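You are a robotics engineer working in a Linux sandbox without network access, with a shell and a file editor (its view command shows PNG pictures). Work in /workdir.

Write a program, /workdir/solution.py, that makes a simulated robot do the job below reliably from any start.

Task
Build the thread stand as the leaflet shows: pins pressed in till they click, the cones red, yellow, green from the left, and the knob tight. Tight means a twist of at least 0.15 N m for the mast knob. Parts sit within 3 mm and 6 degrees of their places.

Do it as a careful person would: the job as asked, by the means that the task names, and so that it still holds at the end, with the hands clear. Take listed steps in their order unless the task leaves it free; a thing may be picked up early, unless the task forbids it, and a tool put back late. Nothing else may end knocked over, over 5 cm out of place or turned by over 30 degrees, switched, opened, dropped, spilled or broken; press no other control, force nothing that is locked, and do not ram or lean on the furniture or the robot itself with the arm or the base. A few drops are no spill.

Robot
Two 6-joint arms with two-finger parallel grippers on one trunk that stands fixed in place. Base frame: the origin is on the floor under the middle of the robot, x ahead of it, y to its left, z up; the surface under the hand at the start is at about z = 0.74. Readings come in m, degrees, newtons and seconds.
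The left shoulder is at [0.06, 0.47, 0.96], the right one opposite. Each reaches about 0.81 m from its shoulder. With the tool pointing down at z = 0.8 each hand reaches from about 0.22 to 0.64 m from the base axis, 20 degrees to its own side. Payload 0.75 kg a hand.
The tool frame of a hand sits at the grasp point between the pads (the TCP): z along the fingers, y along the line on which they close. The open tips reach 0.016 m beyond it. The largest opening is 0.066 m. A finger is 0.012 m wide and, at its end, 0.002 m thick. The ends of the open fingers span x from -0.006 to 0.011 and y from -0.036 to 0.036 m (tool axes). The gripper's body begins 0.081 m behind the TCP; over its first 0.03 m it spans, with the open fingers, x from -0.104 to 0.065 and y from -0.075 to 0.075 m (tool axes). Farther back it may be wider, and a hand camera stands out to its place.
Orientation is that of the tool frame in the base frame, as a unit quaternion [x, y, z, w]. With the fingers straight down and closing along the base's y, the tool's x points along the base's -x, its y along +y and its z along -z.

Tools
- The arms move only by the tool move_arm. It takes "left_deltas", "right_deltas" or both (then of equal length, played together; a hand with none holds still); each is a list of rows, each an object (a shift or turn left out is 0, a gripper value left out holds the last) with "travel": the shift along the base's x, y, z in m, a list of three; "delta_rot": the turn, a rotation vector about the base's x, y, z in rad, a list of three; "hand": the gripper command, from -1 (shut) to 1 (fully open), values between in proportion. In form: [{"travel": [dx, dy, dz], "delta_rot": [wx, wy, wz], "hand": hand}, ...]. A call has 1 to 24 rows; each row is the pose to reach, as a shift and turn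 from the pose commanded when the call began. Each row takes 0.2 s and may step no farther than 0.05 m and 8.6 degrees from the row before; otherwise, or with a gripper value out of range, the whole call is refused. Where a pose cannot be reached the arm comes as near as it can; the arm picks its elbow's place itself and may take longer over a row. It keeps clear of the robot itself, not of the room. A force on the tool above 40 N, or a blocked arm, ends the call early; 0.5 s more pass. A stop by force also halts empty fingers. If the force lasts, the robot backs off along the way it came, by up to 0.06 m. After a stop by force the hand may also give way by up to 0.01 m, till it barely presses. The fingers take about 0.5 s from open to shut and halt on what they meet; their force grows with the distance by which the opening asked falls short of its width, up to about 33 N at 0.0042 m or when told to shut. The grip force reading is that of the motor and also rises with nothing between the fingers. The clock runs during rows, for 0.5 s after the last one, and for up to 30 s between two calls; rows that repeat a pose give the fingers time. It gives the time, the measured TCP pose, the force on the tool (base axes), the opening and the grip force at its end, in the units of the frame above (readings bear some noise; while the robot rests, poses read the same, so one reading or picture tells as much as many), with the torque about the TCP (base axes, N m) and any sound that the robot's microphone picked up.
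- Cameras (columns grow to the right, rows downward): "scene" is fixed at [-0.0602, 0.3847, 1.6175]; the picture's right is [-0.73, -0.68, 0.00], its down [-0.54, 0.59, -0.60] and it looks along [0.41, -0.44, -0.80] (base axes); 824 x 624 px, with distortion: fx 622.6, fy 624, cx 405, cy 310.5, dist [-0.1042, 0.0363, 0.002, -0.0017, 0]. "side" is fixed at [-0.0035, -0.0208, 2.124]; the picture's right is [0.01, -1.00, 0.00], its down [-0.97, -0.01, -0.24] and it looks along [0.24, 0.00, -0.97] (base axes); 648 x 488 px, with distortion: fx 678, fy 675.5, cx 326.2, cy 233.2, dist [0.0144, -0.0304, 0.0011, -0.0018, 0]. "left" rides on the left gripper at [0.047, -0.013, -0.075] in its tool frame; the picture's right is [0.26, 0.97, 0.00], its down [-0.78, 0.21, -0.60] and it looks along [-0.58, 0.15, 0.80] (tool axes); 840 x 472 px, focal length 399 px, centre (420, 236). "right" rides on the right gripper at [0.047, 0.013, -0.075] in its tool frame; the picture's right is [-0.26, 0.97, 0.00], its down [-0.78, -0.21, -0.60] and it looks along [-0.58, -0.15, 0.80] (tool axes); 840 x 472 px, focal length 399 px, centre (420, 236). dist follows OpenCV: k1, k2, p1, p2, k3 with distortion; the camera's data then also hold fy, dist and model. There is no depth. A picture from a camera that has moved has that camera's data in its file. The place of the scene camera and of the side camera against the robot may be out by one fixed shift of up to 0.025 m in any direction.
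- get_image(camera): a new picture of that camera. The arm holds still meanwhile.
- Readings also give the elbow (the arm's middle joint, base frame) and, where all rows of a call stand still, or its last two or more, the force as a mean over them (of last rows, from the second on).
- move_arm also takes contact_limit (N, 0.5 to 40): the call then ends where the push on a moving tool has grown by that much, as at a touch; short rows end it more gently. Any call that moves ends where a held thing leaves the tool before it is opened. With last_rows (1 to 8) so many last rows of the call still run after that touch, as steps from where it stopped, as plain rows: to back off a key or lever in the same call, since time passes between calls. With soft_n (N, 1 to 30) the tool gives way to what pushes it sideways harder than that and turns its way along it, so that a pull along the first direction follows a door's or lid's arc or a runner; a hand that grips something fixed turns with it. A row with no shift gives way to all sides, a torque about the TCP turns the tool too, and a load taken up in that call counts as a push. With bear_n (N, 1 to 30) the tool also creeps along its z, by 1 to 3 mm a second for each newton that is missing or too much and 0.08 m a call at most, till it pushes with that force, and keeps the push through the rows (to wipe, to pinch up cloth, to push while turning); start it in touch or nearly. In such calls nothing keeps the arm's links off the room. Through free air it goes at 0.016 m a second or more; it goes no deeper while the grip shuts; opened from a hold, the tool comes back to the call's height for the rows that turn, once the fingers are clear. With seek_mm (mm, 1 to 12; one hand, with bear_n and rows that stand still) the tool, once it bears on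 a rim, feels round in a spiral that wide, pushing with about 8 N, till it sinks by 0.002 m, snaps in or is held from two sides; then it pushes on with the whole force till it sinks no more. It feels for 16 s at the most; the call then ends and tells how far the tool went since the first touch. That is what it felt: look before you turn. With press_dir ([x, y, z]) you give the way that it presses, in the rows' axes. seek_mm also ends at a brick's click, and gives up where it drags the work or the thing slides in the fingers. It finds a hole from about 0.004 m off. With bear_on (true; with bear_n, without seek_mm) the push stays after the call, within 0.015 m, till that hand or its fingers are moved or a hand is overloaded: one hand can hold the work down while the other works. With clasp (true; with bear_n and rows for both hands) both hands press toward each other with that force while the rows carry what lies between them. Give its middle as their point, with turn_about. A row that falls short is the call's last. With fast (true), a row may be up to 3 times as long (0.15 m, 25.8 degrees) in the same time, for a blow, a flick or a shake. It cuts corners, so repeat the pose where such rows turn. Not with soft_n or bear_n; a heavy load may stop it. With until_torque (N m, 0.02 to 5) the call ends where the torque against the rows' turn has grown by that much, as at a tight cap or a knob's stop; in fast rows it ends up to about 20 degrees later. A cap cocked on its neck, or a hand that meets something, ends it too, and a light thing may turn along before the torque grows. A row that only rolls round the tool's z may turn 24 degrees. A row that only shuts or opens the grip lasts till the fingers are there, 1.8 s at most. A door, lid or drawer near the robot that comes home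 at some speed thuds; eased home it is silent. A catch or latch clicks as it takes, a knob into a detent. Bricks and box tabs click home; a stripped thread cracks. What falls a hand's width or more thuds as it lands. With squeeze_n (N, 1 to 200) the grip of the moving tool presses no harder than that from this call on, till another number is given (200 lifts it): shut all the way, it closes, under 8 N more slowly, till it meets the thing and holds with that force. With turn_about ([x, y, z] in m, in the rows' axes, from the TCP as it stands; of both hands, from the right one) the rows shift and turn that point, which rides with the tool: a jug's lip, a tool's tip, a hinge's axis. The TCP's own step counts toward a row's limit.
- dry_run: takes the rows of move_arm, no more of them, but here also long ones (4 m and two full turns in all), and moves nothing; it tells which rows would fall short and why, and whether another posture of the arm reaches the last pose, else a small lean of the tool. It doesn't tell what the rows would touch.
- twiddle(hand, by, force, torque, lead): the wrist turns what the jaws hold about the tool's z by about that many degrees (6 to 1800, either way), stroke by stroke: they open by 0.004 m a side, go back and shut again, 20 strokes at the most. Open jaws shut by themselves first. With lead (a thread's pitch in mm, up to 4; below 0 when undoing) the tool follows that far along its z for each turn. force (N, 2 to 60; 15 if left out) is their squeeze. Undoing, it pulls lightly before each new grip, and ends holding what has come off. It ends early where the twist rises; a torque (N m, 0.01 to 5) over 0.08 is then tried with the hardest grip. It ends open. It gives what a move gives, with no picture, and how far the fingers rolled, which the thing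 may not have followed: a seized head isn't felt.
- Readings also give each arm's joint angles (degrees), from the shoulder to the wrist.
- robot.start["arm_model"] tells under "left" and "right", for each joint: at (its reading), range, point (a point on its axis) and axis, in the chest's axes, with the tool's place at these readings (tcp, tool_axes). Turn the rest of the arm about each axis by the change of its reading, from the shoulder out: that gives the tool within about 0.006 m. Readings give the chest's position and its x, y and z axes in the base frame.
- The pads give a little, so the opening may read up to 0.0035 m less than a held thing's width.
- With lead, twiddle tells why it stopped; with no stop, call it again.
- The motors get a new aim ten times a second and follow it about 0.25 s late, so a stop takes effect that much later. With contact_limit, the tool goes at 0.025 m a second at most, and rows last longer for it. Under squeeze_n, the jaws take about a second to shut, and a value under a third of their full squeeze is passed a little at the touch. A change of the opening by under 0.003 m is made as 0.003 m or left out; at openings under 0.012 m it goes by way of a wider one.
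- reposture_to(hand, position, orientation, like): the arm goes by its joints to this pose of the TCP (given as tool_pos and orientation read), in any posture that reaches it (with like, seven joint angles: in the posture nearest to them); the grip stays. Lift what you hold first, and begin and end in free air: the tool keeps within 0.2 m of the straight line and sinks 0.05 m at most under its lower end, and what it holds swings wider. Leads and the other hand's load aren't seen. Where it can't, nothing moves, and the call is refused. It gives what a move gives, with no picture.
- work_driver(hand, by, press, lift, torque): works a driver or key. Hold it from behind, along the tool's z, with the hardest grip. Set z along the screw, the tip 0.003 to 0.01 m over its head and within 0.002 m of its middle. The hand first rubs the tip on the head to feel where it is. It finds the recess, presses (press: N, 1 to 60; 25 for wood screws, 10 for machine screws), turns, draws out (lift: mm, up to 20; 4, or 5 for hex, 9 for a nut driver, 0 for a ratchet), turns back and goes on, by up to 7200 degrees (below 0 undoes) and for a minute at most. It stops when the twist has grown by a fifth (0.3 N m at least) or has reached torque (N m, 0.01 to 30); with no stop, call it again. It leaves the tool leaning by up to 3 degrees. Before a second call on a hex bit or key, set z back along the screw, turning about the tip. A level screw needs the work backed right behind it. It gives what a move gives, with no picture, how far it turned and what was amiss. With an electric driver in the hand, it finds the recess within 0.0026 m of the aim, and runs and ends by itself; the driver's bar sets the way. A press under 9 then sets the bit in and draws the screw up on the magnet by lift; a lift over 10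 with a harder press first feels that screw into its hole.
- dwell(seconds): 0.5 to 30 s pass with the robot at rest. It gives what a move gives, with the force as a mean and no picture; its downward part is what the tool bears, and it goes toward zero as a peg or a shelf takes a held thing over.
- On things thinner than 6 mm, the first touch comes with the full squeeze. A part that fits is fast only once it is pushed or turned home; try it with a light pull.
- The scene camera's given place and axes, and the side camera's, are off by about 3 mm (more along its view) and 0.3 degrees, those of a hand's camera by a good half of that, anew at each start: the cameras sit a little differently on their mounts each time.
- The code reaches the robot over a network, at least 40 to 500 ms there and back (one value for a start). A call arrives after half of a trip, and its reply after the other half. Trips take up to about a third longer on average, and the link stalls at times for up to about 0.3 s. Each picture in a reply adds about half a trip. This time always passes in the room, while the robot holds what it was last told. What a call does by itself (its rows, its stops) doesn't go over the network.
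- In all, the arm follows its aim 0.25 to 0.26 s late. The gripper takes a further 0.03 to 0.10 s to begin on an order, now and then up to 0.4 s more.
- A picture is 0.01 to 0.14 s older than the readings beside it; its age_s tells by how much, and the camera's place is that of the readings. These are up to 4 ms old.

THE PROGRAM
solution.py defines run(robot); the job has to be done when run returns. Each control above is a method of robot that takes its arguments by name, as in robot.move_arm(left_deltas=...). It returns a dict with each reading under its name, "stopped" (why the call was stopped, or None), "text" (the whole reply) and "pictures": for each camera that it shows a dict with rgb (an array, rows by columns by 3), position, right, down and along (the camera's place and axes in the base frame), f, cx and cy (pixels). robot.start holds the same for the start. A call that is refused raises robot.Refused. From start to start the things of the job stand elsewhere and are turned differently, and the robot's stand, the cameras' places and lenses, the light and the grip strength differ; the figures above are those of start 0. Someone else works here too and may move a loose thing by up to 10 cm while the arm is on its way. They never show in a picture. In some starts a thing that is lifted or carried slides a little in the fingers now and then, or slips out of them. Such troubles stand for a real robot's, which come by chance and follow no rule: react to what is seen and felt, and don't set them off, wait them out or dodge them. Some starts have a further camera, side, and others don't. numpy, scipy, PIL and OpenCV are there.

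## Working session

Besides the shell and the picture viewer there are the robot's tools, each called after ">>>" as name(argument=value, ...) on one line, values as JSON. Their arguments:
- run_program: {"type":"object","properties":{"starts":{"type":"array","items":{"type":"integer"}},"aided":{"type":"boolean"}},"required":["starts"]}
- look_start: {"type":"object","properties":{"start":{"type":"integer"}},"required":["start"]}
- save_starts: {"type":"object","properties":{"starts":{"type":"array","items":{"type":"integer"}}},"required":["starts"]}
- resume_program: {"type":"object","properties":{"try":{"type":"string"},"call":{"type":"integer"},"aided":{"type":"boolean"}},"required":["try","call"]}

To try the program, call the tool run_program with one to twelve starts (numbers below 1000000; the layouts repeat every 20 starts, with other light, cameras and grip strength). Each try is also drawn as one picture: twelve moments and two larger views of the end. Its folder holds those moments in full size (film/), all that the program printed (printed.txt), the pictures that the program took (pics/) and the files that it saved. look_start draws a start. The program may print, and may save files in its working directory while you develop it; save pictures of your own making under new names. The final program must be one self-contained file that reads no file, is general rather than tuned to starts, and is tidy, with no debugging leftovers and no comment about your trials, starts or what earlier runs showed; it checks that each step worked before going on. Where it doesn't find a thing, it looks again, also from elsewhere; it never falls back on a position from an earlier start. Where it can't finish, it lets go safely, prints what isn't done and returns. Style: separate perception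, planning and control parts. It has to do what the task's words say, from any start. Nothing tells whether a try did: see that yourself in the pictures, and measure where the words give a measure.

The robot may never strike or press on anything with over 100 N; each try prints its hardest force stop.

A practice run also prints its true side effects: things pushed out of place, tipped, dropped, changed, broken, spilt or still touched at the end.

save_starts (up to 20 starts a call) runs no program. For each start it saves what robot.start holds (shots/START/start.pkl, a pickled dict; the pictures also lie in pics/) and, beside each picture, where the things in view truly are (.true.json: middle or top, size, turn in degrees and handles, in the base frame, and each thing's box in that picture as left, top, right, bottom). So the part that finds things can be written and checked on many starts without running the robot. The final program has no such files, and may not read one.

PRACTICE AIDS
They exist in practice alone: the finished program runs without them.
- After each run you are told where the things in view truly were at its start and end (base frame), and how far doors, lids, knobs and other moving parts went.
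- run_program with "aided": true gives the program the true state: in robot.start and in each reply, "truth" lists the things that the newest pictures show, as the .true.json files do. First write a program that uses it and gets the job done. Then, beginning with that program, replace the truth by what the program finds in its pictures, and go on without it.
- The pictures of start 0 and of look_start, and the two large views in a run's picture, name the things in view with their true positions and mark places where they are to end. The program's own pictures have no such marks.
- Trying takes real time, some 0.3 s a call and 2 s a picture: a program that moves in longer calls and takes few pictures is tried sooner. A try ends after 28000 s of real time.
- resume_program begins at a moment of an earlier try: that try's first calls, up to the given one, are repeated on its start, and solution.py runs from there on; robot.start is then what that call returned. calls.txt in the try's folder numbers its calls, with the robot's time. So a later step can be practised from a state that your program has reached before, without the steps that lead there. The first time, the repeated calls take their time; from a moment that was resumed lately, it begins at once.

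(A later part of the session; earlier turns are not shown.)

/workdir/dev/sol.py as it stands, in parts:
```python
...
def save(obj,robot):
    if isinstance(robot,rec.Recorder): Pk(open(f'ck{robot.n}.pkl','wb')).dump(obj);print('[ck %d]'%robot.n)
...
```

```bash
cd /workdir; sed -n 1800,2360p solution.py
```

```text
        """Finds in some views the parts whose places are not known, or no longer hold."""
        held = [hand.load for hand in self.hands]
        for part in self.parts:
            if part.pose is not None and part not in self.fitted + held:
                self.recheck(views, part)
        for view in views:
            view.mask(view.taken, surface_points(BEFORE_BOARD, 50 * MM), 0)
        for part in sorted(self.parts, key=lambda part: part.pose is None):
            fit = self.identify(views, part) if part.pose is None else None
            if fit:
                moved = not part.has_strayed or norm(gap(fit.pose, part.last_pose)[:3]) > 8 * MM
                part.pose, part.depth = fit.pose, 0 if moved else part.depth
                part.may_be_swapped = part.kind is PIN and is_oblong(PIN, fit.pose)
            for view, solid in product(views, part.solids):
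                view.mask(view.taken, surface_points(solid, 50 * MM), 2)

    def survey(self):
        """Looks over the board, from other sides again if need be, till all parts have been found."""
        spots = [(-0.07, 0.19), (0.08, 0.2), (0.08, 0.33), (-0.07, 0.32)]
        if any(part.has_strayed for part in self.parts):
            spots = [(0.08, 0.06), (-0.07, 0.05)] + spots
        for swing in np.radians([20, -45, 70, -10, 45]):
            lost = [part.last_pose[:3, 3] for part in self.parts if part.pose is None and part.has_strayed]
            aloft, views = [place for place in lost if place[2] > CONE_HEIGHT], []
            for hand in self.hands:
                side = SIDES[hand.name]
                aims = 2 * aloft + [np.array([x, side * y, 0.02]) for x, y in spots]
                views += self.sweep(hand, aims, side * swing)
            self.recognise(views)
            missing = [part.name for part in self.parts if part.pose is None]
            if not missing:
                return
        raise DeadEnd(f"the {', '.join(missing)} cannot be found")

    def begin(self):
        first = self.find_stand()
        self.calibrate(first)
        self.calibrate(self.other(first))
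        self.survey()


# ==================================================================================================
# Handling parts
# ==================================================================================================

SQUEEZE = {"cone": 20}                    # newtons, for what does not bear the full grip
TIGHT = 0.24                              # N m; well over what is asked, since the torque is read coarsely
PITCH, MOST_TURNS = 1 * MM, 14            # of the knob's thread
# For the parts that slide on, in millimetres: how far aside they may start, how far past the first
# touch the last rim lies behind them, and by what steps they are lowered from there.
SLIDING = {"holder": (1.2, 9, 6), "cone": (4, 9, 6), "mast": (0.7, 9, 6), "thread guide": (0.7, 16, 2),
           "knob": (0.7, 4, 2)}


def doubt_about(point, part, shift, angle, frame=np.eye(4)):
    """The covariance of a part's pose if it may have shifted, and turned about a point, along a frame's axes."""
    to_part = lever(part.place - point) @ np.kron(np.eye(2), frame[:3, :3])
    return to_part @ spread(shift, angle) @ to_part.T


def sight(work, views, part, doubt):
    """Looks for a part near where it is thought to be; notes its pose and tells whether it is there."""
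    fit = fit_near(work.screened(views, part), part.kind, part.pose, doubt)
    is_side_on = any(abs(unit(part.place - view.eye) @ part.pose[:3, 2]) < 0.7 for view in views)
    if part.may_be_swapped and is_side_on:
        fit, part.may_be_swapped = right_way_up(views, fit), len(views) < 3
    if match(fit) > 0.45:
        part.pose = fit.pose
    return match(fit) > 0.45


def confirm(work, views, part, doubt):
    """Measures a part that no hand holds, and gives it up for lost if it is not there."""
    if not sight(work, views, part, doubt):
        part.lose()
        raise Setback(f"the {part.name} is not where it should be")


def take_hold(work, transfer):
    """Takes a close look at a part and grips it."""
    hand, part, grasp = transfer.hand, transfer.part, transfer.grasp
    in_part = inverse(transfer.source.nearest(part.pose)) @ transfer.pick
    work.rest(work.other(hand))
    hand.set_fingers(FULL_OPENING)
    work.reach(hand, backed(part.pose @ in_part))
    confirm(work, [work.look(hand)], part, spread(2, 1.5) if part.depth else RESTING)
    tool = part.pose @ in_part
    if norm(gap(tool, transfer.pick)[3:]) > 20 * DEG:
        raise Setback(f"the {part.name} lies otherwise than it seemed to")
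    hand.set_fingers(grasp.opening)
    hand.glide(backed(tool, 50 * MM))
    hand.approach(tool, PINCH, -tool[:3, 2], 1.5 * MM)
    hand.set_fingers(0, SQUEEZE.get(part.kind.name, 200))
    if not hand.grips(grasp):
        part.lose()
        raise Setback(f"the fingers closed to {hand.opening / MM:.0f} mm on the {part.name}")
    hold = inverse(hand.tool) @ part.pose
    hand.grasp, hand.hold = grasp, shifted(hold, (inverse(in_part) - hold)[1, 3] * Y)


def pick(work, transfer):
    hand, part = transfer.hand, transfer.part
    take_hold(work, transfer)
    hand.load, hand.origin, hand.first_hold = part, part.seat, hand.hold
    hand.glide(hand.origin.raised(hand.tool), 7 * MM)


def watch(work, hand, targets, tools, count=2):
    """Pictures by the other hand, from different sides, of some points beside a hand's working poses."""
    watcher = work.other(hand)
    watcher.set_fingers(FULL_OPENING)
    in_use = [swollen(solid, 12 * MM) for tool in tools for solid in gripper_solids(tool, FULL_OPENING)]
    body = gripper_solids(tools[0], hand.opening)
    screens = [swollen(solid, -2 * MM) for solid in work.things(hand.load) + body[:1] + body[2:]]
    screens = [solid for solid in screens if distances(targets, [solid]).min() > 0]
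    centre, across, sights, views = np.mean(targets, axis=0), tools[0][:3, 1], [], []

    def merit(v):
        way = unit(centre - v.eye)
        flat = unit(way[:2])
        fresh = 1 - abs(flat @ sights[0]) ** 2 if sights else abs(flat @ unit(across[:2]))
        return (3 * np.mean(~blocked(v.eye, targets, screens)) + 1.5 * fresh - 1.2 * abs(way[2] + 0.3)
                - 5 * norm(centre - v.eye) - watcher.arm.strain(v.q))

    choice = [v for distance in (0.17, 0.21, 0.26, 0.33) for v in vantages(
        watcher.arm, centre, distance, watcher.points(), work.things() + in_use, (0, 15, 30, 45))]
    for _ in range(count):
        for best in sorted(choice, key=merit, reverse=True)[:8]:
            path = clear_path(watcher.arm, watcher.q, best.q, watcher.points(), work.obstacles(watcher))
            if path is not None:
                watcher.move(path, 42 * MM)
                views.append(work.look(watcher))
                sights.append(unit((centre - best.eye)[:2]))
                break
    if not views:
        raise Setback(f"the {watcher.name} hand finds no place to watch from")
    return views


def bring(work, hand, seat, tool):
    """Carries a part to over its seat, and measures how it lies in the fingers and where the seat is."""
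    part, before = hand.load, hand.hold
    work.reach(hand, seat.raised(tool))
    targets = seat.place + np.outer(seat.depth + np.array([1, 6, 14, 22, 30]) * MM, seat.axis)
    views = watch(work, hand, targets, [*seat.moves(tool), tool]) + [work.look(hand)]
    doubt = doubt_about(carry(hand.tool, PINCH), part, [3, 0.6, 3], [1.2, 5, 1.2], hand.tool)
    if not (sight(work, views, part, doubt) or sight(work, views, part, 9 * doubt)):
        raise Setback(f"the {part.name} does not show in the fingers")
    hand.hold = inverse(hand.tool) @ part.pose
    base = seat.base
    if base:                              # it can lean in its hole, and mostly stands upright
        base.pose = base.home.nearest(base.pose)
        sight(work, views, base, doubt_about(base.place + PEG_LENGTH * Z, base, 0.4, [1.5, 1.5, 0.1]))
    if norm(gap(hand.hold, before)[3:]) > 8 * DEG:
        raise Setback(f"the {part.name} has turned in the fingers")


def search_offsets(count):
    """Level offsets around a place, the nearest first."""
    return [0.6 * MM * np.sqrt(i) * turn(Z * 2.4 * i) @ X for i in range(count)]


def enter(hand, seat, stages, slack=0.7 * MM, tries=6):
    """Lowers a held part past the first touch, trying beside the spot if it meets a rim.

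    Each stage is a depth that it has to reach, and the force allowed for that. Returns the tool
    pose for the seated part.
    """
    point, target = hand.hold[:3, 3], seat.tool(hand)
    for offset in search_offsets(tries):
        goal = shifted(target, offset)
        hand.approach(shifted(goal, (seat.depth + 3 * MM) * seat.axis), point, tolerance=slack)
        floors = [(seat.depth - lead, force) for lead, force in stages]
        if all(hand.lower(goal, point, floor, force, axis=seat.axis) < floor for floor, force in floors):
            return goal
        hand.ease()
    raise Setback(f"the {hand.load.name} does not go on")


def let_go(hand, seat):
    """Opens the fingers and backs them off the part."""
    part = hand.load
    hand.ease()
    part.pose, part.depth, hand.load = hand.tool @ hand.hold, seat.depth, None
    hand.set_fingers(hand.grasp.opening)
    hand.back_off()
    hand.set_fingers(FULL_OPENING)


def inspect(work, part, guess, doubt):
    """Measures a part that has just been let go, with both hands' cameras."""
    part.pose = guess
    confirm(work, [work.look(hand) for hand in work.hands], part, doubt)


def set_down(work, hand, seat):
    """Sets a held part down on a flat place, and measures how it has come to rest."""
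    part, tool, point = hand.load, seat.tool(hand), hand.hold[:3, 3]
    hand.glide(shifted(tool, 16 * MM * Z), 8 * MM)
    hand.lower(tool, point, -10 * MM, 4, 3 * MM)
    let_go(hand, seat)
    inspect(work, part, shifted(seat.nearest(part.pose), (part.place - seat.place) * [1, 1, 0]), RESTING)


# ---- the ways of fitting ---------------------------------------------------------------------------

def press_on(work, pin, seat):
    """Presses on the top of a pin with shut fingertips, and measures how it stands then."""
    top = carry(pin.pose, PIN_LENGTH * Z)
    options = []
    for hand in work.hands:
        for tilt in np.radians([-3, 3, 8, 15, 22, 30]):
            point = TIP + 4 * MM * X * np.clip((tilt + 3 * DEG) / (8 * DEG), 0, 1)
            tool = tool_at(top, attitude(hand.arm.outward(top), tilt), point)
            posture = best_posture(hand.arm, [tool], lambda t: [shifted(t, LIFT * Z)], 0, work.things(pin))
            if posture.tool is not None:
                options.append((posture.cost + ((tilt + 3 * DEG) / (20 * DEG)) ** 2, hand, tool, point))
    if not options:
        raise Setback("no hand reaches the top of the pin")
    _, hand, tool, point = min(options, key=lambda option: option[0])
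    work.rest(work.other(hand))
    hand.set_fingers(0)
    work.reach(hand, shifted(tool, LIFT * Z))
    hand.approach(shifted(tool, 3.5 * MM * Z), point)
    if abs(hand.lower(tool, point, -3 * MM, 4)) < 3 * MM:
        hand.press(shifted(hand.tool, (seat.place - top) * [1, 1, 0]), point, 35)
    hand.ease()
    hand.glide(shifted(hand.tool, LIFT * Z), 8 * MM)
    hand.set_fingers(FULL_OPENING)
    targets = carry(pin.pose, np.outer([20, 40, 60, 80], Z) * MM)
    views = [work.look(hand)] + watch(work, hand, targets, [hand.tool], 1)
    confirm(work, views, pin, doubt_about(pin.place, pin, [0.5, 0.5, 3], 2.5))


def wedge_in(work, hand, seat):
    """Pushes a pin into its hole as far as the grip on it allows."""
    pin = hand.load
    work.link.sounds.clear()
    goal = enter(hand, seat, [(1.1 * MM, 7), (3.6 * MM, 13)], tries=3)
    hand.lower(goal, hand.hold[:3, 3], 5.3 * MM, 12)
    let_go(hand, seat)
    wedged = 0 if work.link.heard(*CLICKS) else 4.5 * MM
    inspect(work, pin, shifted(seat.nearest(pin.pose), wedged * Z), spread([0.5, 0.5, 1.5], 2.5))


def click_in(work, pin, seat):
    """Presses on a wedged pin till it clicks."""
    for _ in range(3):
        if not work.link.heard(*CLICKS):
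            press_on(work, pin, seat)
    if not work.link.heard(*CLICKS):
        raise Setback("the pin does not click")


def slide_on(work, hand, seat):
    """Lowers a part onto a pin or the mast, or into the socket, till it rests."""
    part, point = hand.load, hand.hold[:3, 3]
    slack, lead, step = np.array(SLIDING[part.kind.name]) * MM
    goal = enter(hand, seat, [(lead, 4.5)], slack)
    height = hand.lower(goal, point, -6 * MM, 4.5, step, seat.axis)
    if part.kind is CONE:                 # it has play on its holder, and bearing down shifts it
        hand.approach(shifted(goal, (height + MM) * seat.axis), point)
    let_go(hand, seat)
    guess = shifted(seat.nearest(part.pose), height * seat.axis * (part.kind is KNOB))
    inspect(work, part, guess, spread([1, 1, 3], 2))


class Wrench:
    """A hand that has taken hold of the knob on its stud, and turns it stroke by stroke."""

    def __init__(self, work, knob, seat):
        site = Site(seat._replace(swing=30 * DEG), work.things(knob))
        route = plan_direct(work.hands, knob, site, site)
        if route is None:
            raise Setback("no hand can turn the knob")
        take_hold(work, route.transfers[0])
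        hand = route.transfers[0].hand
        self.hand, self.seat, self.tool = hand, seat, seat.tool(hand)
        self.grip = carry(hand.hold, KNOB_HEIGHT / 2 * Z)
        cones = [solid for part in work.fitted if part.kind is CONE for solid in part.solids]
        self.start, self.end = swing_range(hand.arm, self.tool, seat, work.fixtures() + cones)
        self.height = 0                                   # of the knob over its seat

    def swing(self, angle, step, **options):
        goal = shifted(self.seat.turned(self.tool, angle), max(self.height, 0) * self.seat.axis)
        self.hand.move(straight_path(self.hand.arm, self.hand.tool, goal, self.grip), step, **options)
        return goal

    def stroke(self, step):
        """Turns the knob clockwise, and tells whether the torque has risen."""
        try:
            self.swing(self.end, step, until_torque=TIGHT)
        except Stopped as stop:
            if "torque" not in str(stop):
                raise
            return True
        self.height -= PITCH * (self.start - self.end) / (2 * np.pi)
        return False

    def regrip(self):
        self.hand.set_fingers(FULL_OPENING)
        goal = self.swing(self.start, 40 * MM)
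        for _ in range(3):
            if norm(self.hand.miss(goal, self.grip)) > 2.5 * MM:
                self.hand.steer(goal, self.grip)
        self.hand.set_fingers(0)
        if not self.hand.grips(self.hand.grasp):
            raise Setback("the fingers have lost the knob")

    def tighten(self):
        """Presses the knob on and turns it till the torque has stopped two of the last three strokes."""
        self.height, stops = self.hand.lower(self.tool, self.hand.hold[:3, 3], 0, 3, axis=self.seat.axis), []
        for _ in range(int(MOST_TURNS * 2 * np.pi / (self.start - self.end))):
            stops.append(self.stroke(12 * MM if any(stops[-1:]) else 35 * MM))
            if self.hand.link.heard("crack"):
                raise DeadEnd("the knob's thread has cracked")
            if sum(stops[-3:]) == 2:
                return
            self.regrip()
        raise Setback("the knob does not get tight")

    def square_up(self, aside, angle):
        """Takes out a shift and a turn of the mast's top, within the play of its socket, and lets go."""
        hand, back = self.hand, np.clip(-angle, -4 * DEG, 4 * DEG)
        goal = shifted(swung(hand.tool, carry(hand.tool, self.grip), back * Z), -aside)
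        hand.move(straight_path(hand.arm, hand.tool, goal, self.grip))
        for _ in range(3):
            if norm(hand.miss(goal, self.grip)[:2]) > 0.8 * MM:
                hand.steer(goal, self.grip)
        hand.set_fingers(FULL_OPENING)
        hand.back_off()


def measure_top(work, hand, knob):
    """Measures the mast and what is on it; returns how far the guide is shifted aside and turned."""
    mast, guide = knob.home.base, work.fitted[-1]
    targets = carry(mast.pose, np.outer([100, 130, 160, 180, 200], Z) * MM)
    views = watch(work, hand, targets, [hand.tool, backed(hand.tool)]) + [work.look(hand)]
    mast.pose = pose(mast.home.place, turn(Z * heading(mast.pose)))
    sight(work, views, mast, doubt_about((mast.place + SOCKET) / 2, mast, 0.3, [1, 1, 2]))
    guide.pose, knob.pose = guide.home.pose, knob.home.pose
    if not (sight(work, views, guide, spread([1.5, 1.5, 0.7], [1, 1, 2]))
            and sight(work, views, knob, spread([1.5, 1.5, 2], 1))):
        raise Setback("the top of the mast cannot be made out")
    return (guide.place - SOCKET) * [1, 1, 0], heading(guide.pose)


def screw_tight(work, knob, seat):
    """Turns the knob that sits on the stud till it is tight, and squares the mast up again."""
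    guide = work.fitted[-1]
    for attempt in range(3):
        wrench = Wrench(work, knob, seat)
        if attempt == 0:
            wrench.tighten()
        wrench.square_up(*measure_top(work, wrench.hand, knob))
        aside, angle = measure_top(work, wrench.hand, knob)
        if (knob.place - guide.place)[2] > GUIDE_HEIGHT + 2 * MM:
            raise Setback("the knob has stopped short of the guide")
        if max(norm(aside), norm(aside + angle * EYES[1][0] / 2 * Y)) < 2 * MM and abs(angle) < 3.5 * DEG:
            return
    raise Setback("the mast does not stand straight")


# ==================================================================================================
# The job
# ==================================================================================================

ATTEMPTS = 10
EASY = 1.2                                # the cost of a transfer that needs no second thought
CONE_ASIDE = 2 * MM                       # how much of its play on the holder a cone may use up

# One of some parts is `put` on a seat. If it needs it, it is then made fast there by `fasten`;
# till then it may stand `proud` of its place.
Step = namedtuple("Step", "kind colour seat put fasten proud", defaults=[None, 0])


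def leaflet(fitted):
    """The leaflet's steps in their order; each is made up from the parts fitted before it."""
    for hole in HOLES:
        yield Step(PIN, None, Seat(None, pose(hole - PEG_LENGTH * Z), PEG_LENGTH, 0), wedge_in, click_in, 5 * MM)
    over_pins = [Seat(pin, pose(PEG_LENGTH * Z), PIN_LENGTH - PEG_LENGTH, 0) for pin in fitted[:3]]
    for seat in over_pins:
        yield Step(HOLDER, None, seat, slide_on)
    for seat, colour in zip(over_pins, ("red", "yellow", "green")):
        yield Step(CONE, colour, seat, slide_on)
    in_socket = Seat(None, pose([*SOCKET[:2], PLATE_TOP]), SOCKET[2] - PLATE_TOP, np.pi / 2)
    yield Step(MAST, None, in_socket, slide_on)
    mast, stud = next(part for part in fitted if part.kind is MAST), MAST_LENGTH - MAST_SHOULDER
    square = turn(-Z * heading(in_socket.nearest(mast.pose)))
    yield Step(GUIDE, None, Seat(mast, pose(MAST_SHOULDER * Z, square), stud, 2 * np.pi), slide_on)
    on_guide = Seat(mast, pose((MAST_SHOULDER + GUIDE_HEIGHT) * Z), stud - GUIDE_HEIGHT, 0)
    yield Step(KNOB, None, on_guide, slide_on, screw_tight, 6 * MM)


def is_put(part, step):
    distance, angle = step.seat.misfit(part.pose)
    if part.kind is CONE and norm((middle(CONE, part.pose) - step.seat.place)[:2]) > CONE_ASIDE:
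        return False
    return distance < 3.5 * MM + step.proud and angle < (12 if step.fasten else 5.5) * DEG


def choose(work, parts, seat, without=()):
    """The best route by which to bring one of some parts to a seat, or None."""
    best, shoulders = None, [hand.arm.shoulder for hand in work.hands]
    for relays in range(3):
        for part in parts:
            solids = work.things(part, *without)
            stops = free_sites(part, solids, shoulders) if relays else []
            best = plan_route(work.hands, part, Site(part.seat, solids), Site(seat, solids),
                              best.cost if best else np.inf, stops, relays) or best
        if best and (relays or best.cost < EASY):
            break
    return best


def make_room(work, part, seat):
    """A route that takes the nearest loose thing away, if such things keep a part from its seat, or None."""
    centre = middle(part.kind, part.pose)
    elbow_room = placed([cylinder(0.13, 4 * MM, 6 * MM)], pose(centre * [1, 1, 0]))
    apart = {other: distances(centre[None], other.solids)[0] for other in work.parts
             if other is not part and other not in work.fitted}
    near = sorted((other for other in apart if apart[other] < 0.12), key=apart.get)
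    for other in near if near and choose(work, [part], seat, near) else []:
        solids = work.things(other)
        source = Site(other.seat, solids)
        for site in free_sites(other, solids + elbow_room, [other.place]):
            route = plan_direct(work.hands, other, source, site, 2.5)
            if route:
                return route
    return None


def next_route(work, parts, seat):
    """Chooses what to move next; a part that has fallen on the plate goes before the others."""
    fallen = [part for part in parts if ground(part.place) == PLATE_TOP]
    route = choose(work, fallen, seat) or choose(work, parts, seat) or make_room(work, parts[0], seat)
    if route is None:
        parts[0].lose()                                   # so that it is measured anew
        raise Setback(f"no hand can bring the {parts[0].name} to its place")
    return route


def deliver(work, parts, step):
    """Puts one of some parts on its seat, by way of stops on the board if that is surer."""
    for _ in range(4):
        for transfer in next_route(work, parts, step.seat).transfers:
            hand, part, seat = transfer.hand, transfer.part, transfer.seat
            part.failures[hand.name, id(transfer.grasp)] += 1             # till it has worked
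            pick(work, transfer)
            bring(work, hand, seat, transfer.place)
            (step.put if seat is step.seat else set_down)(work, hand, seat)
            if seat is not step.seat or is_put(part, step):
                part.failures[hand.name, id(transfer.grasp)] -= 1
            if seat is step.seat:
                return


def placing(work, hand, seat):
    """The best tool pose for a hand's load at a seat, as it now lies in the fingers, or None."""
    tools = [t @ inverse(hand.hold) for t in seat.poses()]
    return best_posture(hand.arm, tools, seat.moves, hand.grasp.opening, work.things(hand.load)).tool


def put_away(work, hand):
    """Sets a hand's load down where it was taken from, or on a free place, or else just as it was taken."""
    part = hand.load
    seats = [site.seat for site in free_sites(part, work.things(part), [part.place])]
    for seat in [hand.origin] * (hand.origin.depth == 0) + seats:
        tool = placing(work, hand, seat)
        if tool is not None:
            break
    else:
        seat, hand.hold = hand.origin, hand.first_hold
        tool = seat.pose @ inverse(hand.hold)
    work.reach(hand, seat.raised(tool))
    set_down(work, hand, seat)


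def carry_on(work, hand, step, once_more):
    """Tries once more to put a hand's load on its seat, or else puts it away to take it anew."""
    tool = placing(work, hand, step.seat) if once_more else None
    if tool is None:
        return put_away(work, hand)
    bring(work, hand, step.seat, tool)
    step.put(work, hand, step.seat)


def withdraw(work, hand):
    """Draws a hand back from whatever it is close to, with its load if it still has that."""
    if hand.load:
        hand.set_fingers(0, SQUEEZE.get(hand.load.kind.name, 200))
        if not hand.grips(hand.grasp):
            hand.load.lose()
            hand.load = None
    if not hand.load:
        hand.set_fingers(np.clip(hand.opening + 14 * MM, 26 * MM, FULL_OPENING))
    if clearance(carry(hand.tool, hand.points()), work.obstacles(hand)) < 12 * MM:
        hand.back_off(LIFT if hand.load else 50 * MM)
    if not hand.load:
        hand.set_fingers(FULL_OPENING)


def regroup(work):
    """After a setback, draws the hands back and looks for whatever has got lost."""
    for hand in work.hands:
        withdraw(work, hand)
    if any(part.pose is None for part in work.parts):
        work.survey()


def perform(work, step):
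    """Does one step of the leaflet, trying again after setbacks, and returns the part fitted."""
    parts = work.loose(step.kind, step.colour)
    for attempt in range(ATTEMPTS):
        try:
            if attempt:
                regroup(work)
            for hand in work.hands:
                if hand.load:
                    carry_on(work, hand, step, hand.load in parts and attempt % 3 != 0)
            if not any(is_put(part, step) for part in parts):
                deliver(work, parts, step)
            part = min(parts, key=lambda part: norm(part.place - step.seat.place))
            if not is_put(part, step):
                distance, angle = step.seat.misfit(part.pose)
                raise Setback(f"the {part.name} is {distance / MM:.1f} mm and {angle / DEG:.0f} degrees off")
            part.home = step.seat
            if step.fasten:
                step.fasten(work, part, step.seat)
            return part
        except (Setback, ValueError) as setback:
            print(f"Setback: {setback}")
    raise DeadEnd(f"the {parts[0].name} could not be fitted")


def build(work):
    for step in islice(leaflet(work.fitted), len(work.fitted), None):
        work.fitted.append(perform(work, step))


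def stand_down(work):
    """Leaves both hands empty and at rest, as far as that can be done."""
    for action, hand in product((withdraw, put_away, Workplace.rest), work.hands):
        try:
            if hand.load or action is not put_away:
                action(work, hand)
        except (Setback, ValueError) as trouble:
            print(f"While standing down: {trouble}")


def run(robot):
    work = Workplace(robot)
    try:
        work.begin()
        build(work)
        print("The thread stand is built.")
    except (DeadEnd, Setback, ValueError) as trouble:
        missing = [part.name for part in work.parts if part not in work.fitted]
        print(f"Not finished, as {trouble}. Not fitted: {', '.join(missing)}.")
    finally:
        stand_down(work)
```

```bash
cd /workdir; ls runs/043_start46/pics | grep png | sed 's/.png//' | sort -n | tr '\n' ' '; echo; awk '{t=$2; d=t-p; p=t; if ($4=="get_image") printf "%s:%s ", $1, $2}' runs/043_start46/calls.txt; cat dev/sol.py | head -60; cat dev/rec.py
```

```text
000_left 000_right 000_scene 000_side 004_left 006_left 009_left 011_left 015_left 018_left 022_right 025_right 029_right 031_right 034_right 038_left 040_left 043_left 045_left 049_right 052_right 054_right 057_right 062_left 078_right 081_right 082_left 115_left 116_right 141_left 144_right 149_right 164_left 167_left 168_right 198_left 199_right 230_left 233_right 238_right 252_left 254_left 255_right 281_left 282_right 307_right 311_left 315_right 329_left 331_left 332_right 346_left 347_right 351_left 365_right 367_right 368_left 410_left 411_right 416_right 430_left 433_left 435_right 471_left 472_right 476_right 491_left 494_left 495_right 535_left 536_right 541_left 555_right 557_right 558_left 603_left 604_right 610_left 623_right 626_right 627_left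 676_left 677_right 687_left 700_right 703_right 704_left 746_left 747_right 753_left 766_right 769_right 770_left 817_left 818_right 823_right 838_left 842_left 843_right 888_left 889_right 895_right 910_left 912_left 913_right 927_left 928_right 933_right 947_left 949_left 950_right 986_left 987_right 992_left 1007_right 1009_right 1010_left 1039_left 1040_right 1045_left 1083_left 1167_right 1170_right 1171_left 1178_right 1180_right 1181_left 
3:7.3 5:10.3 7:15.5 9:19.3 12:29.1 14:33.3 17:43.5 19:47.6 22:55.3 24:58.2 26:62.2 29:70.1 31:73.2 33:77.0 35:80.7 38:87.5 40:91.0 42:94.8 44:98.5 48:136.1 61:163.7 63:166.0 64:167.0 93:210.3 94:211.0 116:249.0 119:256.1 123:267.0 136:293.5 139:305.0 140:305.7 167:345.6 168:346.4 197:394.7 200:401.6 204:411.9 217:438.6 219:445.0 220:445.7 244:481.9 245:482.7 269:523.6 272:530.5 276:543.5 289:570.4 291:576.2 292:577.0 305:597.4 306:598.3 310:609.5 323:637.2 325:643.0 326:643.8 366:705.1 367:706.0 372:723.1 385:752.4 388:764.1 389:764.9 424:816.6 425:817.5 429:829.8 443:860.4 446:869.4 447:870.5 486:928.3 487:929.3 492:943.7 505:971.6 507:976.0 508:976.7 552:1041.9 553:1042.7 558:1055.7 571:1083.8 574:1091.8 575:1092.8 623:1166.0 624:1166.8 633:1184.7 646:1211.5 649:1219.7 650:1220.8 691:1282.7 692:1283.5 697:1297.1 710:1325.6 713:1337.2 714:1338.3 760:1411.1 761:1412.0 766:1426.4 780:1461.6 784:1475.9 785:1477.1 829:1546.5 830:1547.3 836:1580.3 850:1612.5 852:1615.5 853:1616.2 867:1639.2 868:1640.0 873:1653.8 886:1681.8 888:1688.6 889:1689.4 925:1745.7 926:1746.5 931:1761.1 945:1793.5 947:1799.5 948:1800.3 977:1849.5 978:1850.4 983:1862.3 1020:1962.4 1101:2212.0 1104:2222.2 1105:2223.1 1112:2238.2 1114:2244.9 1115:2245.7 exec(open('/workdir/dev/lib.py').read())
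import rec,os,time
KINDS={k.name:k for k in(PIN,HOLDER,CONE,MAST,GUIDE,KNOB)}
class Pk(pickle.Pickler):
    def persistent_id(s,o): return o.name if isinstance(o,Kind) else 'robot' if isinstance(o,(rec.Recorder,rec.Replayer)) else None
def save(obj,robot):
    if isinstance(robot,rec.Recorder): Pk(open(f'ck{robot.n}.pkl','wb')).dump(obj);print('[ck %d]'%robot.n)
def restore(path,robot):
    u=pickle.Unpickler(open(path,'rb'));u.persistent_load=lambda k:robot if k=='robot' else KINDS[k];return u.load()
def resume(robot):
    """dev/resume.txt: run and call"""
    a=open('/workdir/dev/resume.txt').read().split()
    if robot.start['time_s']==0 if 'time_s' in robot.start else False: return rec.Recorder(robot),None
    r=rec.Recorder(robot,int(a[1]));return r,restore(f'/workdir/runs/{a[0]}/ck{a[1]}.pkl',r)
U6=np.r_[[MM]*3,[DEG]*3]
def truth(r,name,near=None):
    T=[t for t in r.get('truth',[]) if t['name']==name];return T
def tpin(r,name="spool pin",f=lambda t:abs(t["centre"][1])<.18 and t["centre"][0]>.33): return [(t["centre"],t.get("tilt")) for t in r.get("truth",[]) if t["name"]==name and f(t)][-1:]
"""Development only: records calls, replays them offline, keeps checkpoints."""
import pickle,os,glob,json,time
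import numpy as np,cv2
class Refused(Exception): pass
def slim(r):
    r=dict(r)
    if r.get('pictures'): r['pictures']={c:{**p,'rgb':cv2.imencode('.png',p['rgb'],[cv2.IMWRITE_PNG_COMPRESSION,1])[1]} for c,p in r['pictures'].items()}
    return r
def fat(r):
    r=dict(r)
    if r.get('pictures'): r['pictures']={c:{**p,'rgb':cv2.imdecode(p['rgb'],1)} for c,p in r['pictures'].items()}
    return r
class Recorder:
    def __init__(s,robot,first=0):
        s.r=robot;s.start=robot.start;s.Refused=robot.Refused;s.n=first;s.f=open('log.pkl','wb');pickle.dump((first,slim(s.start)),s.f)
    def __getattr__(s,name):
        def call(**a):
            r=getattr(s.r,name)(**a);s.n+=1;pickle.dump((s.n,name,a,slim(r)),s.f);s.f.flush();s.last=r;return r
        return call
def load(run):
    f=open(run+'/log.pkl','rb');first,start=pickle.load(f);L=[]
    while True:
        try: L.append(pickle.load(f))
        except EOFError: return first,fat(start),L
class End(BaseException): pass
class Replayer:
    Refused=Refused
    def __init__(s,run,at=None):
        first,s.start,s.L=load(run);s.n=first if at is None else at;s.L={c[0]:c for c in s.L}
    def __getattr__(s,name):
        def call(**a):
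            s.n+=1
            if s.n not in s.L: raise End('log ends')
            _,nm,b,r=s.L[s.n]
            if nm!=name or a.keys()!=b.keys(): raise End(f'diverged at {s.n}: {name} {list(a)} vs {nm} {list(b)}')
            s.last=fat(r);return s.last
        return call
```

```bash
cd /workdir; cat > solution.py <<'E'
def run(robot):
    s = robot.start
    print(s.get("stopped")); print(s.get("text"))
    for t in s.get("truth", []): print(t)
    for c in ("scene", "left", "right", "side"):
        try:
            r = robot.get_image(camera=c)
        except robot.Refused as e:
            print(c, e)
    for t in r.get("truth", []): print(t)
E
```

```text
(no output)
```

>>> resume_program(try="043_start46", call=1010, aided=true)

```text
start 46: the program ran to its end; ended at 1947 s after 4 calls; force stops 0; side effects: cs knob is still touched; picture: runs/044_start46/film.png
truly, at the start (base frame, m): cone holder middle [0.422, -0.105, 0.764], turned 93.0 degrees; serger cone middle [0.418, 0.356, 0.801], turned 77.0 degrees; cone holder middle [0.429, -0.186, 0.764], turned 99.0 degrees; serger cone middle [0.582, 0.382, 0.801], turned 145.0 degrees; cone holder middle [0.356, -0.29, 0.764], turned 113.0 degrees; serger cone middle [0.391, 0.281, 0.801], turned 88.0 degrees; square mast middle [0.48, -0.188, 0.766], turned -2.0 degrees; thread guide middle [0.559, -0.185, 0.763], turned 90.0 degrees; spool pin middle [0.32, -0.12, 0.795], turned -90.0 degrees; spool pin middle [0.32, -0.18, 0.795], turned -90.0 degrees; spool pin middle [0.32, -0.24, 0.795], turned -90.0 degrees; mast knob middle [0.33, 0.39, 0.757], turned -90.0 degrees; stand base middle [0.422, 0.08, 0.772], turned -90.0 degrees; cone stand board middle [0.43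, 0.08, 0.751], turned -90.0 degrees; thread stand leaflet middle [0.675, 0.08, 0.883], turned -90.0 degrees
truly, at the end (base frame, m): serger cone middle [0.401, 0.166, 0.817], turned 49.0 degrees; serger cone middle [0.401, 0.081, 0.817], turned 129.0 degrees; serger cone middle [0.402, -0.004, 0.817], turned 42.0 degrees; square mast middle [0.465, 0.079, 0.868], turned 88.0 degrees; thread guide middle [0.435, 0.08, 0.954], turned -93.0 degrees; mast knob middle [0.464, 0.078, 0.971], turned -84.0 degrees; stand base middle [0.422, 0.08, 0.772], turned -90.0 degrees; cone stand board middle [0.43, 0.08, 0.751], turned -90.0 degrees; thread stand leaflet middle [0.675, 0.08, 0.883], turned -90.0 degrees
868], 'size': [0.014, 0.014, 0.206], 'yaw': 88.0, 'tilt': 1, 'foot_top_z': [0.765, 0.971]}
{'name': 'thread guide', 'centre': [0.435, 0.08, 0.954], 'size': [0.2, 0.082, 0.009], 'yaw': -93.0, 'tilt': 1, 'foot_top_z': [0.949, 0.96]}
{'name': 'spool pin', 'centre': [0.402, 0.165, 0.798], 'size': [0.012, 0.012, 0.087], 'yaw': -31.0, 'tilt': 0, 'foot_top_z': [0.754, 0.841]}
{'name': 'spool pin', 'centre': [0.402, 0.08, 0.798], 'size': [0.012, 0.012, 0.087], 'yaw': -134.0, 'tilt': 0, 'foot_top_z': [0.754, 0.841]}
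{'name': 'spool pin', 'centre': [0.402, -0.005, 0.798], 'size': [0.012, 0.012, 0.087], 'yaw': -90.0, 'tilt': 0, 'foot_top_z': [0.754, 0.841]}
{'name': 'mast knob', 'centre': [0.464, 0.078, 0.971], 'size': [0.03, 0.03, 0.016], 'yaw': -84.0, 'tilt': 1, 'foot_top_z': [0.963, 0.98]}
{'name': 'stand base', 'centre': [0.422, 0.08, 0.772], 'size': [0.27, 0.128, 0.046], 'yaw': -90.0, 'tilt': 0, 'foot_top_z': [0.749, 0.795]}
{'name': 'cone stand board', 'centre': [0.43, 0.08, 0.751], 'size': [0.8, 0.33, 0.023], 'yaw': -90.0, 'tilt': 0, 'foot_top_z': [0.74, 0.763]}
{'name': 'thread stand leaflet', 'centre': [0.675, 0.08, 0.883], 'size': [0.42, 0.145, 0.287], 'yaw': -90.0, 'tilt': 0, 'foot_top_z': [0.74, 1.027]}
{'name': 'serger cone', 'centre': [0.401, 0.166, 0.817], 'size': [0.056, 0.056, 0.105], 'yaw': 49.0, 'tilt': 0, 'foot_top_z': [0.765, 0.87]}
{'name': 'serger cone', 'centre': [0.401, 0.081, 0.817], 'size': [0.056, 0.056, 0.105], 'yaw': 129.0, 'tilt': 0, 'foot_top_z': [0.765, 0.87]}
{'name': 'serger cone', 'centre': [0.402, -0.004, 0.817], 'size': [0.056, 0.056, 0.105], 'yaw': 42.0, 'tilt': 0, 'foot_top_z': [0.765, 0.87]}
{'name': 'square mast', 'centre': [0.465, 0.079, 0.868], 'size': [0.014, 0.014, 0.206], 'yaw': 88.0, 'tilt': 1, 'foot_top_z': [0.765, 0.971]}
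{'name': 'thread guide', 'centre': [0.435, 0.08, 0.954], 'size': [0.2, 0.082, 0.009], 'yaw': -93.0, 'tilt': 1, 'foot_top_z': [0.949, 0.96]}
{'name': 'mast knob', 'centre': [0.464, 0.078, 0.971], 'size': [0.03, 0.03, 0.016], 'yaw': -84.0, 'tilt': 1, 'foot_top_z': [0.963, 0.98]}
{'name': 'stand base', 'centre': [0.422, 0.08, 0.772], 'size': [0.27, 0.128, 0.046], 'yaw': -90.0, 'tilt': 0, 'foot_top_z': [0.749, 0.795]}
{'name': 'cone stand board', 'centre': [0.43, 0.08, 0.751], 'size': [0.8, 0.33, 0.023], 'yaw': -90.0, 'tilt': 0, 'foot_top_z': [0.74, 0.763]}
{'name': 'thread stand leaflet', 'centre': [0.675, 0.08, 0.883], 'size': [0.42, 0.145, 0.287], 'yaw': -90.0, 'tilt': 0, 'foot_top_z': [0.74, 1.027]}
```

```bash
cd /workdir; cp /tmp/final_a.py solution.py; md5sum solution.py; ls runs | tail -2; ls runs/$(ls runs | tail -1)/pics
```

```text
53de42cd97e51db44807b714bacdf192  solution.py
043_start47
044_start46
1075_scene.json
1075_scene.png
1076_left.json
1076_left.png
1077_right.json
1077_right.png
1078_side.json
1078_side.png
```

```bash
cd /workdir; head -c 2500 runs/044_start46/printed.txt; python -c "
from PIL import Image
d='runs/044_start46/pics/'
a=[Image.open(d+n).convert('RGB') for n in ('1075_scene.png','1076_left.png','1077_right.png','1078_side.png')]
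m=Image.new('RGB',(1680,1112))
m.paste(a[0],(0,0));m.paste(a[3],(840,0));m.paste(a[1],(0,630));m.paste(a[2],(840,630));m.save('/tmp/m.png')"
```

```text
None
time_s: 1944.2
left_tool_pos: [0.4652, 0.0814, 0.9825]
left_orientation: [0.822, 0.558, -0.089, 0.064]
left_wrist_force: [-4.5, 3.2, 8.5]
left_wrist_torque: [0.19, 0.52, 0.1]
left_width: 0.0269
left_gripper_force: 32.8
left_joint angles: [39.6, 43.0, 0.0, 39.6, 11.8, 93.1, -71.0]
left_elbow: [0.2509, 0.3119, 1.1391]
right_tool_pos: [0.2909, -0.408, 1.1099]
right_orientation: [0.003, 0.999, 0.007, 0.045]
right_wrist_force: [-0.4, -1.2, 0.6]
right_wrist_torque: [0.0, -0.01, 0.02]
right_width: 0.066
right_gripper_force: 0.1
right_joint angles: [15.5, -25.3, 0.0, 105.3, -0.6, 94.8, 15.8]
right_elbow: [-0.012, -0.4899, 1.2569]
left joints allow a turn about the tool's z of: [100.0, -240.0]
chest position: [-0.0001, 0.0, 0.96]
chest axes: [[1.0, 0.0, 0.0002], [0.0, 1.0, 0.0], [-0.0002, 0.0, 1.0]]
{'name': 'cone holder', 'centre': [0.402, 0.165, 0.78], 'size': [0.039, 0.039, 0.03], 'yaw': 91.0, 'tilt': 0, 'foot_top_z': [0.765, 0.795]}
{'name': 'serger cone', 'centre': [0.401, 0.166, 0.817], 'size': [0.056, 0.056, 0.105], 'yaw': 49.0, 'tilt': 0, 'foot_top_z': [0.765, 0.87]}
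{'name': 'cone holder', 'centre': [0.402, 0.081, 0.78], 'size': [0.039, 0.039, 0.03], 'yaw': -170.0, 'tilt': 0, 'foot_top_z': [0.765, 0.795]}
{'name': 'serger cone', 'centre': [0.401, 0.081, 0.817], 'size': [0.056, 0.056, 0.105], 'yaw': 129.0, 'tilt': 0, 'foot_top_z': [0.765, 0.87]}
{'name': 'cone holder', 'centre': [0.402, -0.004, 0.78], 'size': [0.039, 0.039, 0.03], 'yaw': -118.0, 'tilt': 0, 'foot_top_z': [0.765, 0.795]}
{'name': 'serger cone', 'centre': [0.402, -0.004, 0.817], 'size': [0.056, 0.056, 0.105], 'yaw': 42.0, 'tilt': 0, 'foot_top_z': [0.765, 0.87]}
{'name': 'square mast', 'centre': [0.465, 0.079, 0.868], 'size': [0.014, 0.014, 0.206], 'yaw': 88.0, 'tilt': 1, 'foot_top_z': [0.765, 0.971]}
{'name': 'thread guide', 'centre': [0.435, 0.08, 0.954], 'size': [0.2, 0.082, 0.009], 'yaw': -93.0, 'tilt': 1, 'foot_top_z': [0.949, 0.96]}
{'name': 'spool pin', 'centre': [0.402, 0.165, 0.798], 'size': [0.012, 0.012, 0.087], 'yaw': -31.0, 'tilt': 0, 'foot_top_z': [0.754, 0.841]}
{'name': 'spool pin', 'centre': [0.402, 0.08, 0.798], 'size': [0.012, 0.012, 0.087], 'yaw': -134.0, 'tilt': 0, 'foot_top_z': [0.754, 0.841]}
{'name': 'spool pin', 'centre': [0.402, -0.005, 0.798], 'size': [0.012, 0.012, 0.087], 'yaw': -90.0, 'tilt': 0, 'foot_top_z': [0.754, 0.841]}
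{'name': 'mast knob', 'centre': [0.464, 0.078, 0.971], 'size': [0.03, 0.03, 0.016], 'yaw': -84.0, 'tilt': 1, 'foot_top_z': [0.963, 0.98]}
```

View /tmp/m.png

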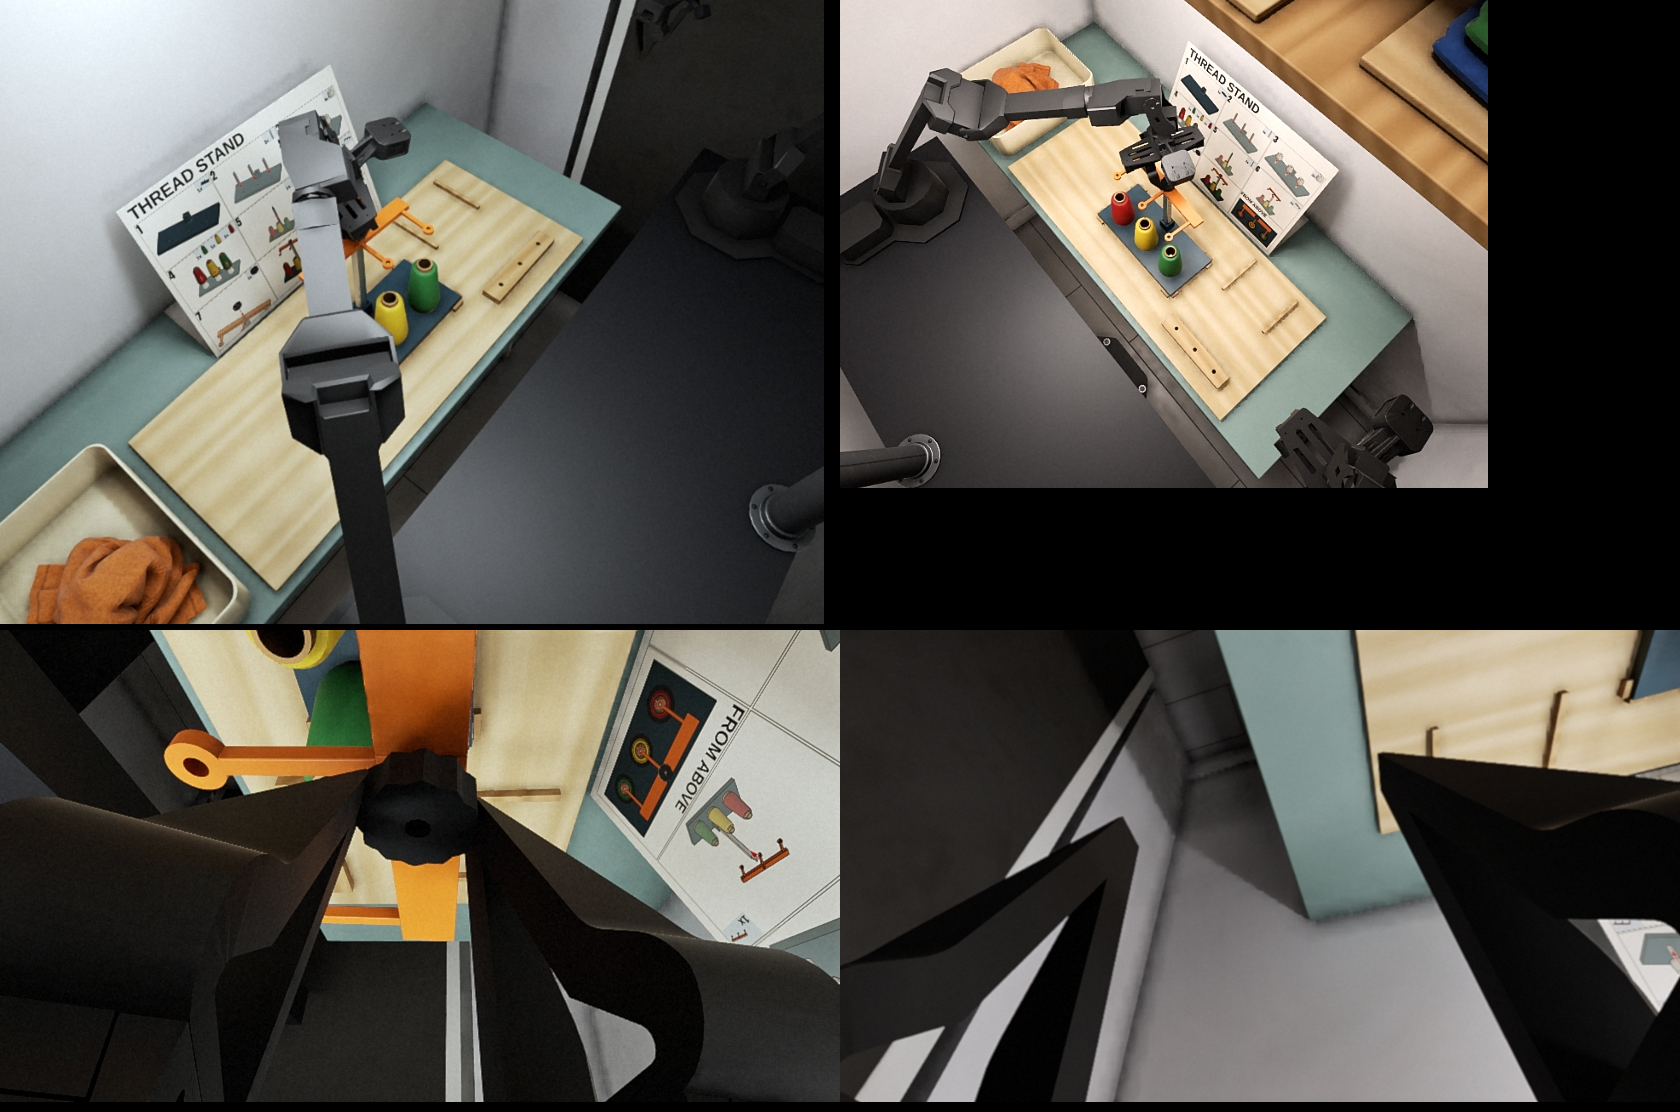

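```bash
cd /workdir; cat > solution.py <<'E'
def run(robot):
    s = robot.start
    print(s.get("stopped")); print(s.get("text"))
    for c in ("scene", "left", "right", "side"):
        r = robot.get_image(camera=c)
    for t in r.get("truth", []):
        if t["name"] in ("square mast", "thread guide", "mast knob", "thread stand leaflet"): print(t)
E
```

```text
(no output)
```

>>> resume_program(try="043_start46", call=1012, aided=true)

```text
start 46: the program ran to its end; ended at 1953 s after 4 calls; force stops 0; side effects: cs guide is still touched; cs knob is still touched; picture: runs/045_start46/film.png
truly, at the start (base frame, m): cone holder middle [0.422, -0.105, 0.764], turned 93.0 degrees; serger cone middle [0.418, 0.356, 0.801], turned 77.0 degrees; cone holder middle [0.429, -0.186, 0.764], turned 99.0 degrees; serger cone middle [0.582, 0.382, 0.801], turned 145.0 degrees; cone holder middle [0.356, -0.29, 0.764], turned 113.0 degrees; serger cone middle [0.391, 0.281, 0.801], turned 88.0 degrees; square mast middle [0.48, -0.188, 0.766], turned -2.0 degrees; thread guide middle [0.559, -0.185, 0.763], turned 90.0 degrees; spool pin middle [0.32, -0.12, 0.795], turned -90.0 degrees; spool pin middle [0.32, -0.18, 0.795], turned -90.0 degrees; spool pin middle [0.32, -0.24, 0.795], turned -90.0 degrees; mast knob middle [0.33, 0.39, 0.757], turned -90.0 degrees; stand base middle [0.422, 0.08, 0.772], turned -90.0 degrees; cone stand board middle [0.43, 0.08, 0.751], turned -90.0 degrees; thread stand leaflet middle [0.675, 0.08, 0.883], turned -90.0 degrees
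truly, at the end (base frame, m): serger cone middle [0.403, 0.165, 0.82], turned 49.0 degrees; serger cone middle [0.404, 0.08, 0.82], turned 130.0 degrees; serger cone middle [0.404, -0.004, 0.82], turned 42.0 degrees; square mast middle [0.474, 0.075, 0.868], turned 90.0 degrees; thread guide middle [0.453, 0.067, 0.957], turned -83.0 degrees; mast knob middle [0.483, 0.069, 0.971], turned -80.0 degrees; stand base middle [0.423, 0.079, 0.774], turned -90.0 degrees; thread stand leaflet middle [0.675, 0.08, 0.883], turned -90.0 degrees; cone stand board middle [0.43, 0.08, 0.751], turned -90.0 degrees
stopped in row 16 (left hand): the arm was blocked (hand on something outside); the commanded pose is now the measured one
time_s: 1949.9
left_tool_pos: [0.4795, 0.1069, 0.9781]
left_orientation: [0.218, 0.968, 0.052, 0.109]
left_wrist_force: [4.8, -4.6, 9.0]
left_wrist_torque: [0.14, 0.14, -0.19]
left_width: 0.0653
left_gripper_force: 0.1
left_joint angles: [45.1, 36.9, 0.0, 51.5, -11.8, 84.2, 20.1]
left_elbow: [0.2209, 0.3089, 1.1641]
right_tool_pos: [0.2909, -0.408, 1.1099]
right_orientation: [0.004, 0.999, 0.007, 0.045]
right_wrist_force: [-0.4, -1.2, 0.6]
right_wrist_torque: [-0.01, -0.01, 0.02]
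right_width: 0.066
right_gripper_force: 0.1
right_joint angles: [15.5, -25.3, 0.0, 105.3, -0.6, 94.8, 15.8]
right_elbow: [-0.012, -0.4899, 1.2569]
left joints allow a turn about the tool's z of: [190.0, -150.0]
chest position: [-0.0002, 0.0001, 0.96]
chest axes: [[1.0, 0.0, 0.0003], [0.0, 1.0, -0.0002], [-0.0003, 0.0002, 1.0]]
stops so far: 1
stopped in row 16 (left hand): the arm was blocked (hand on something outside); the commanded pose is now the measured one
{'name': 'square mast', 'centre': [0.474, 0.075, 0.868], 'size': [0.014, 0.014, 0.206], 'yaw': 90.0, 'tilt': 6, 'foot_top_z': [0.765, 0.971]}
{'name': 'thread guide', 'centre': [0.453, 0.067, 0.957], 'size': [0.2, 0.082, 0.009], 'yaw': -83.0, 'tilt': 6, 'foot_top_z': [0.943, 0.971]}
{'name': 'mast knob', 'centre': [0.483, 0.069, 0.971], 'size': [0.03, 0.03, 0.016], 'yaw': -80.0, 'tilt': 6, 'foot_top_z': [0.961, 0.981]}
{'name': 'thread stand leaflet', 'centre': [0.675, 0.08, 0.883], 'size': [0.42, 0.145, 0.287], 'yaw': -90.0, 'tilt': 0, 'foot_top_z': [0.74, 1.027]}
```

```bash
cd /workdir; cp /tmp/final_a.py solution.py; md5sum solution.py; python -c "
from PIL import Image
import glob
d=sorted(glob.glob('runs/045*'))[-1]+'/pics/'
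a=[Image.open(glob.glob(d+'*'+n+'.png')[0]).convert('RGB') for n in ('scene','left','right','side')]
m=Image.new('RGB',(1680,1112))
m.paste(a[0],(0,0));m.paste(a[3],(840,0));m.paste(a[1],(0,630));m.paste(a[2],(840,630));m.save('/tmp/m.png')"
```

```text
53de42cd97e51db44807b714bacdf192  solution.py
```

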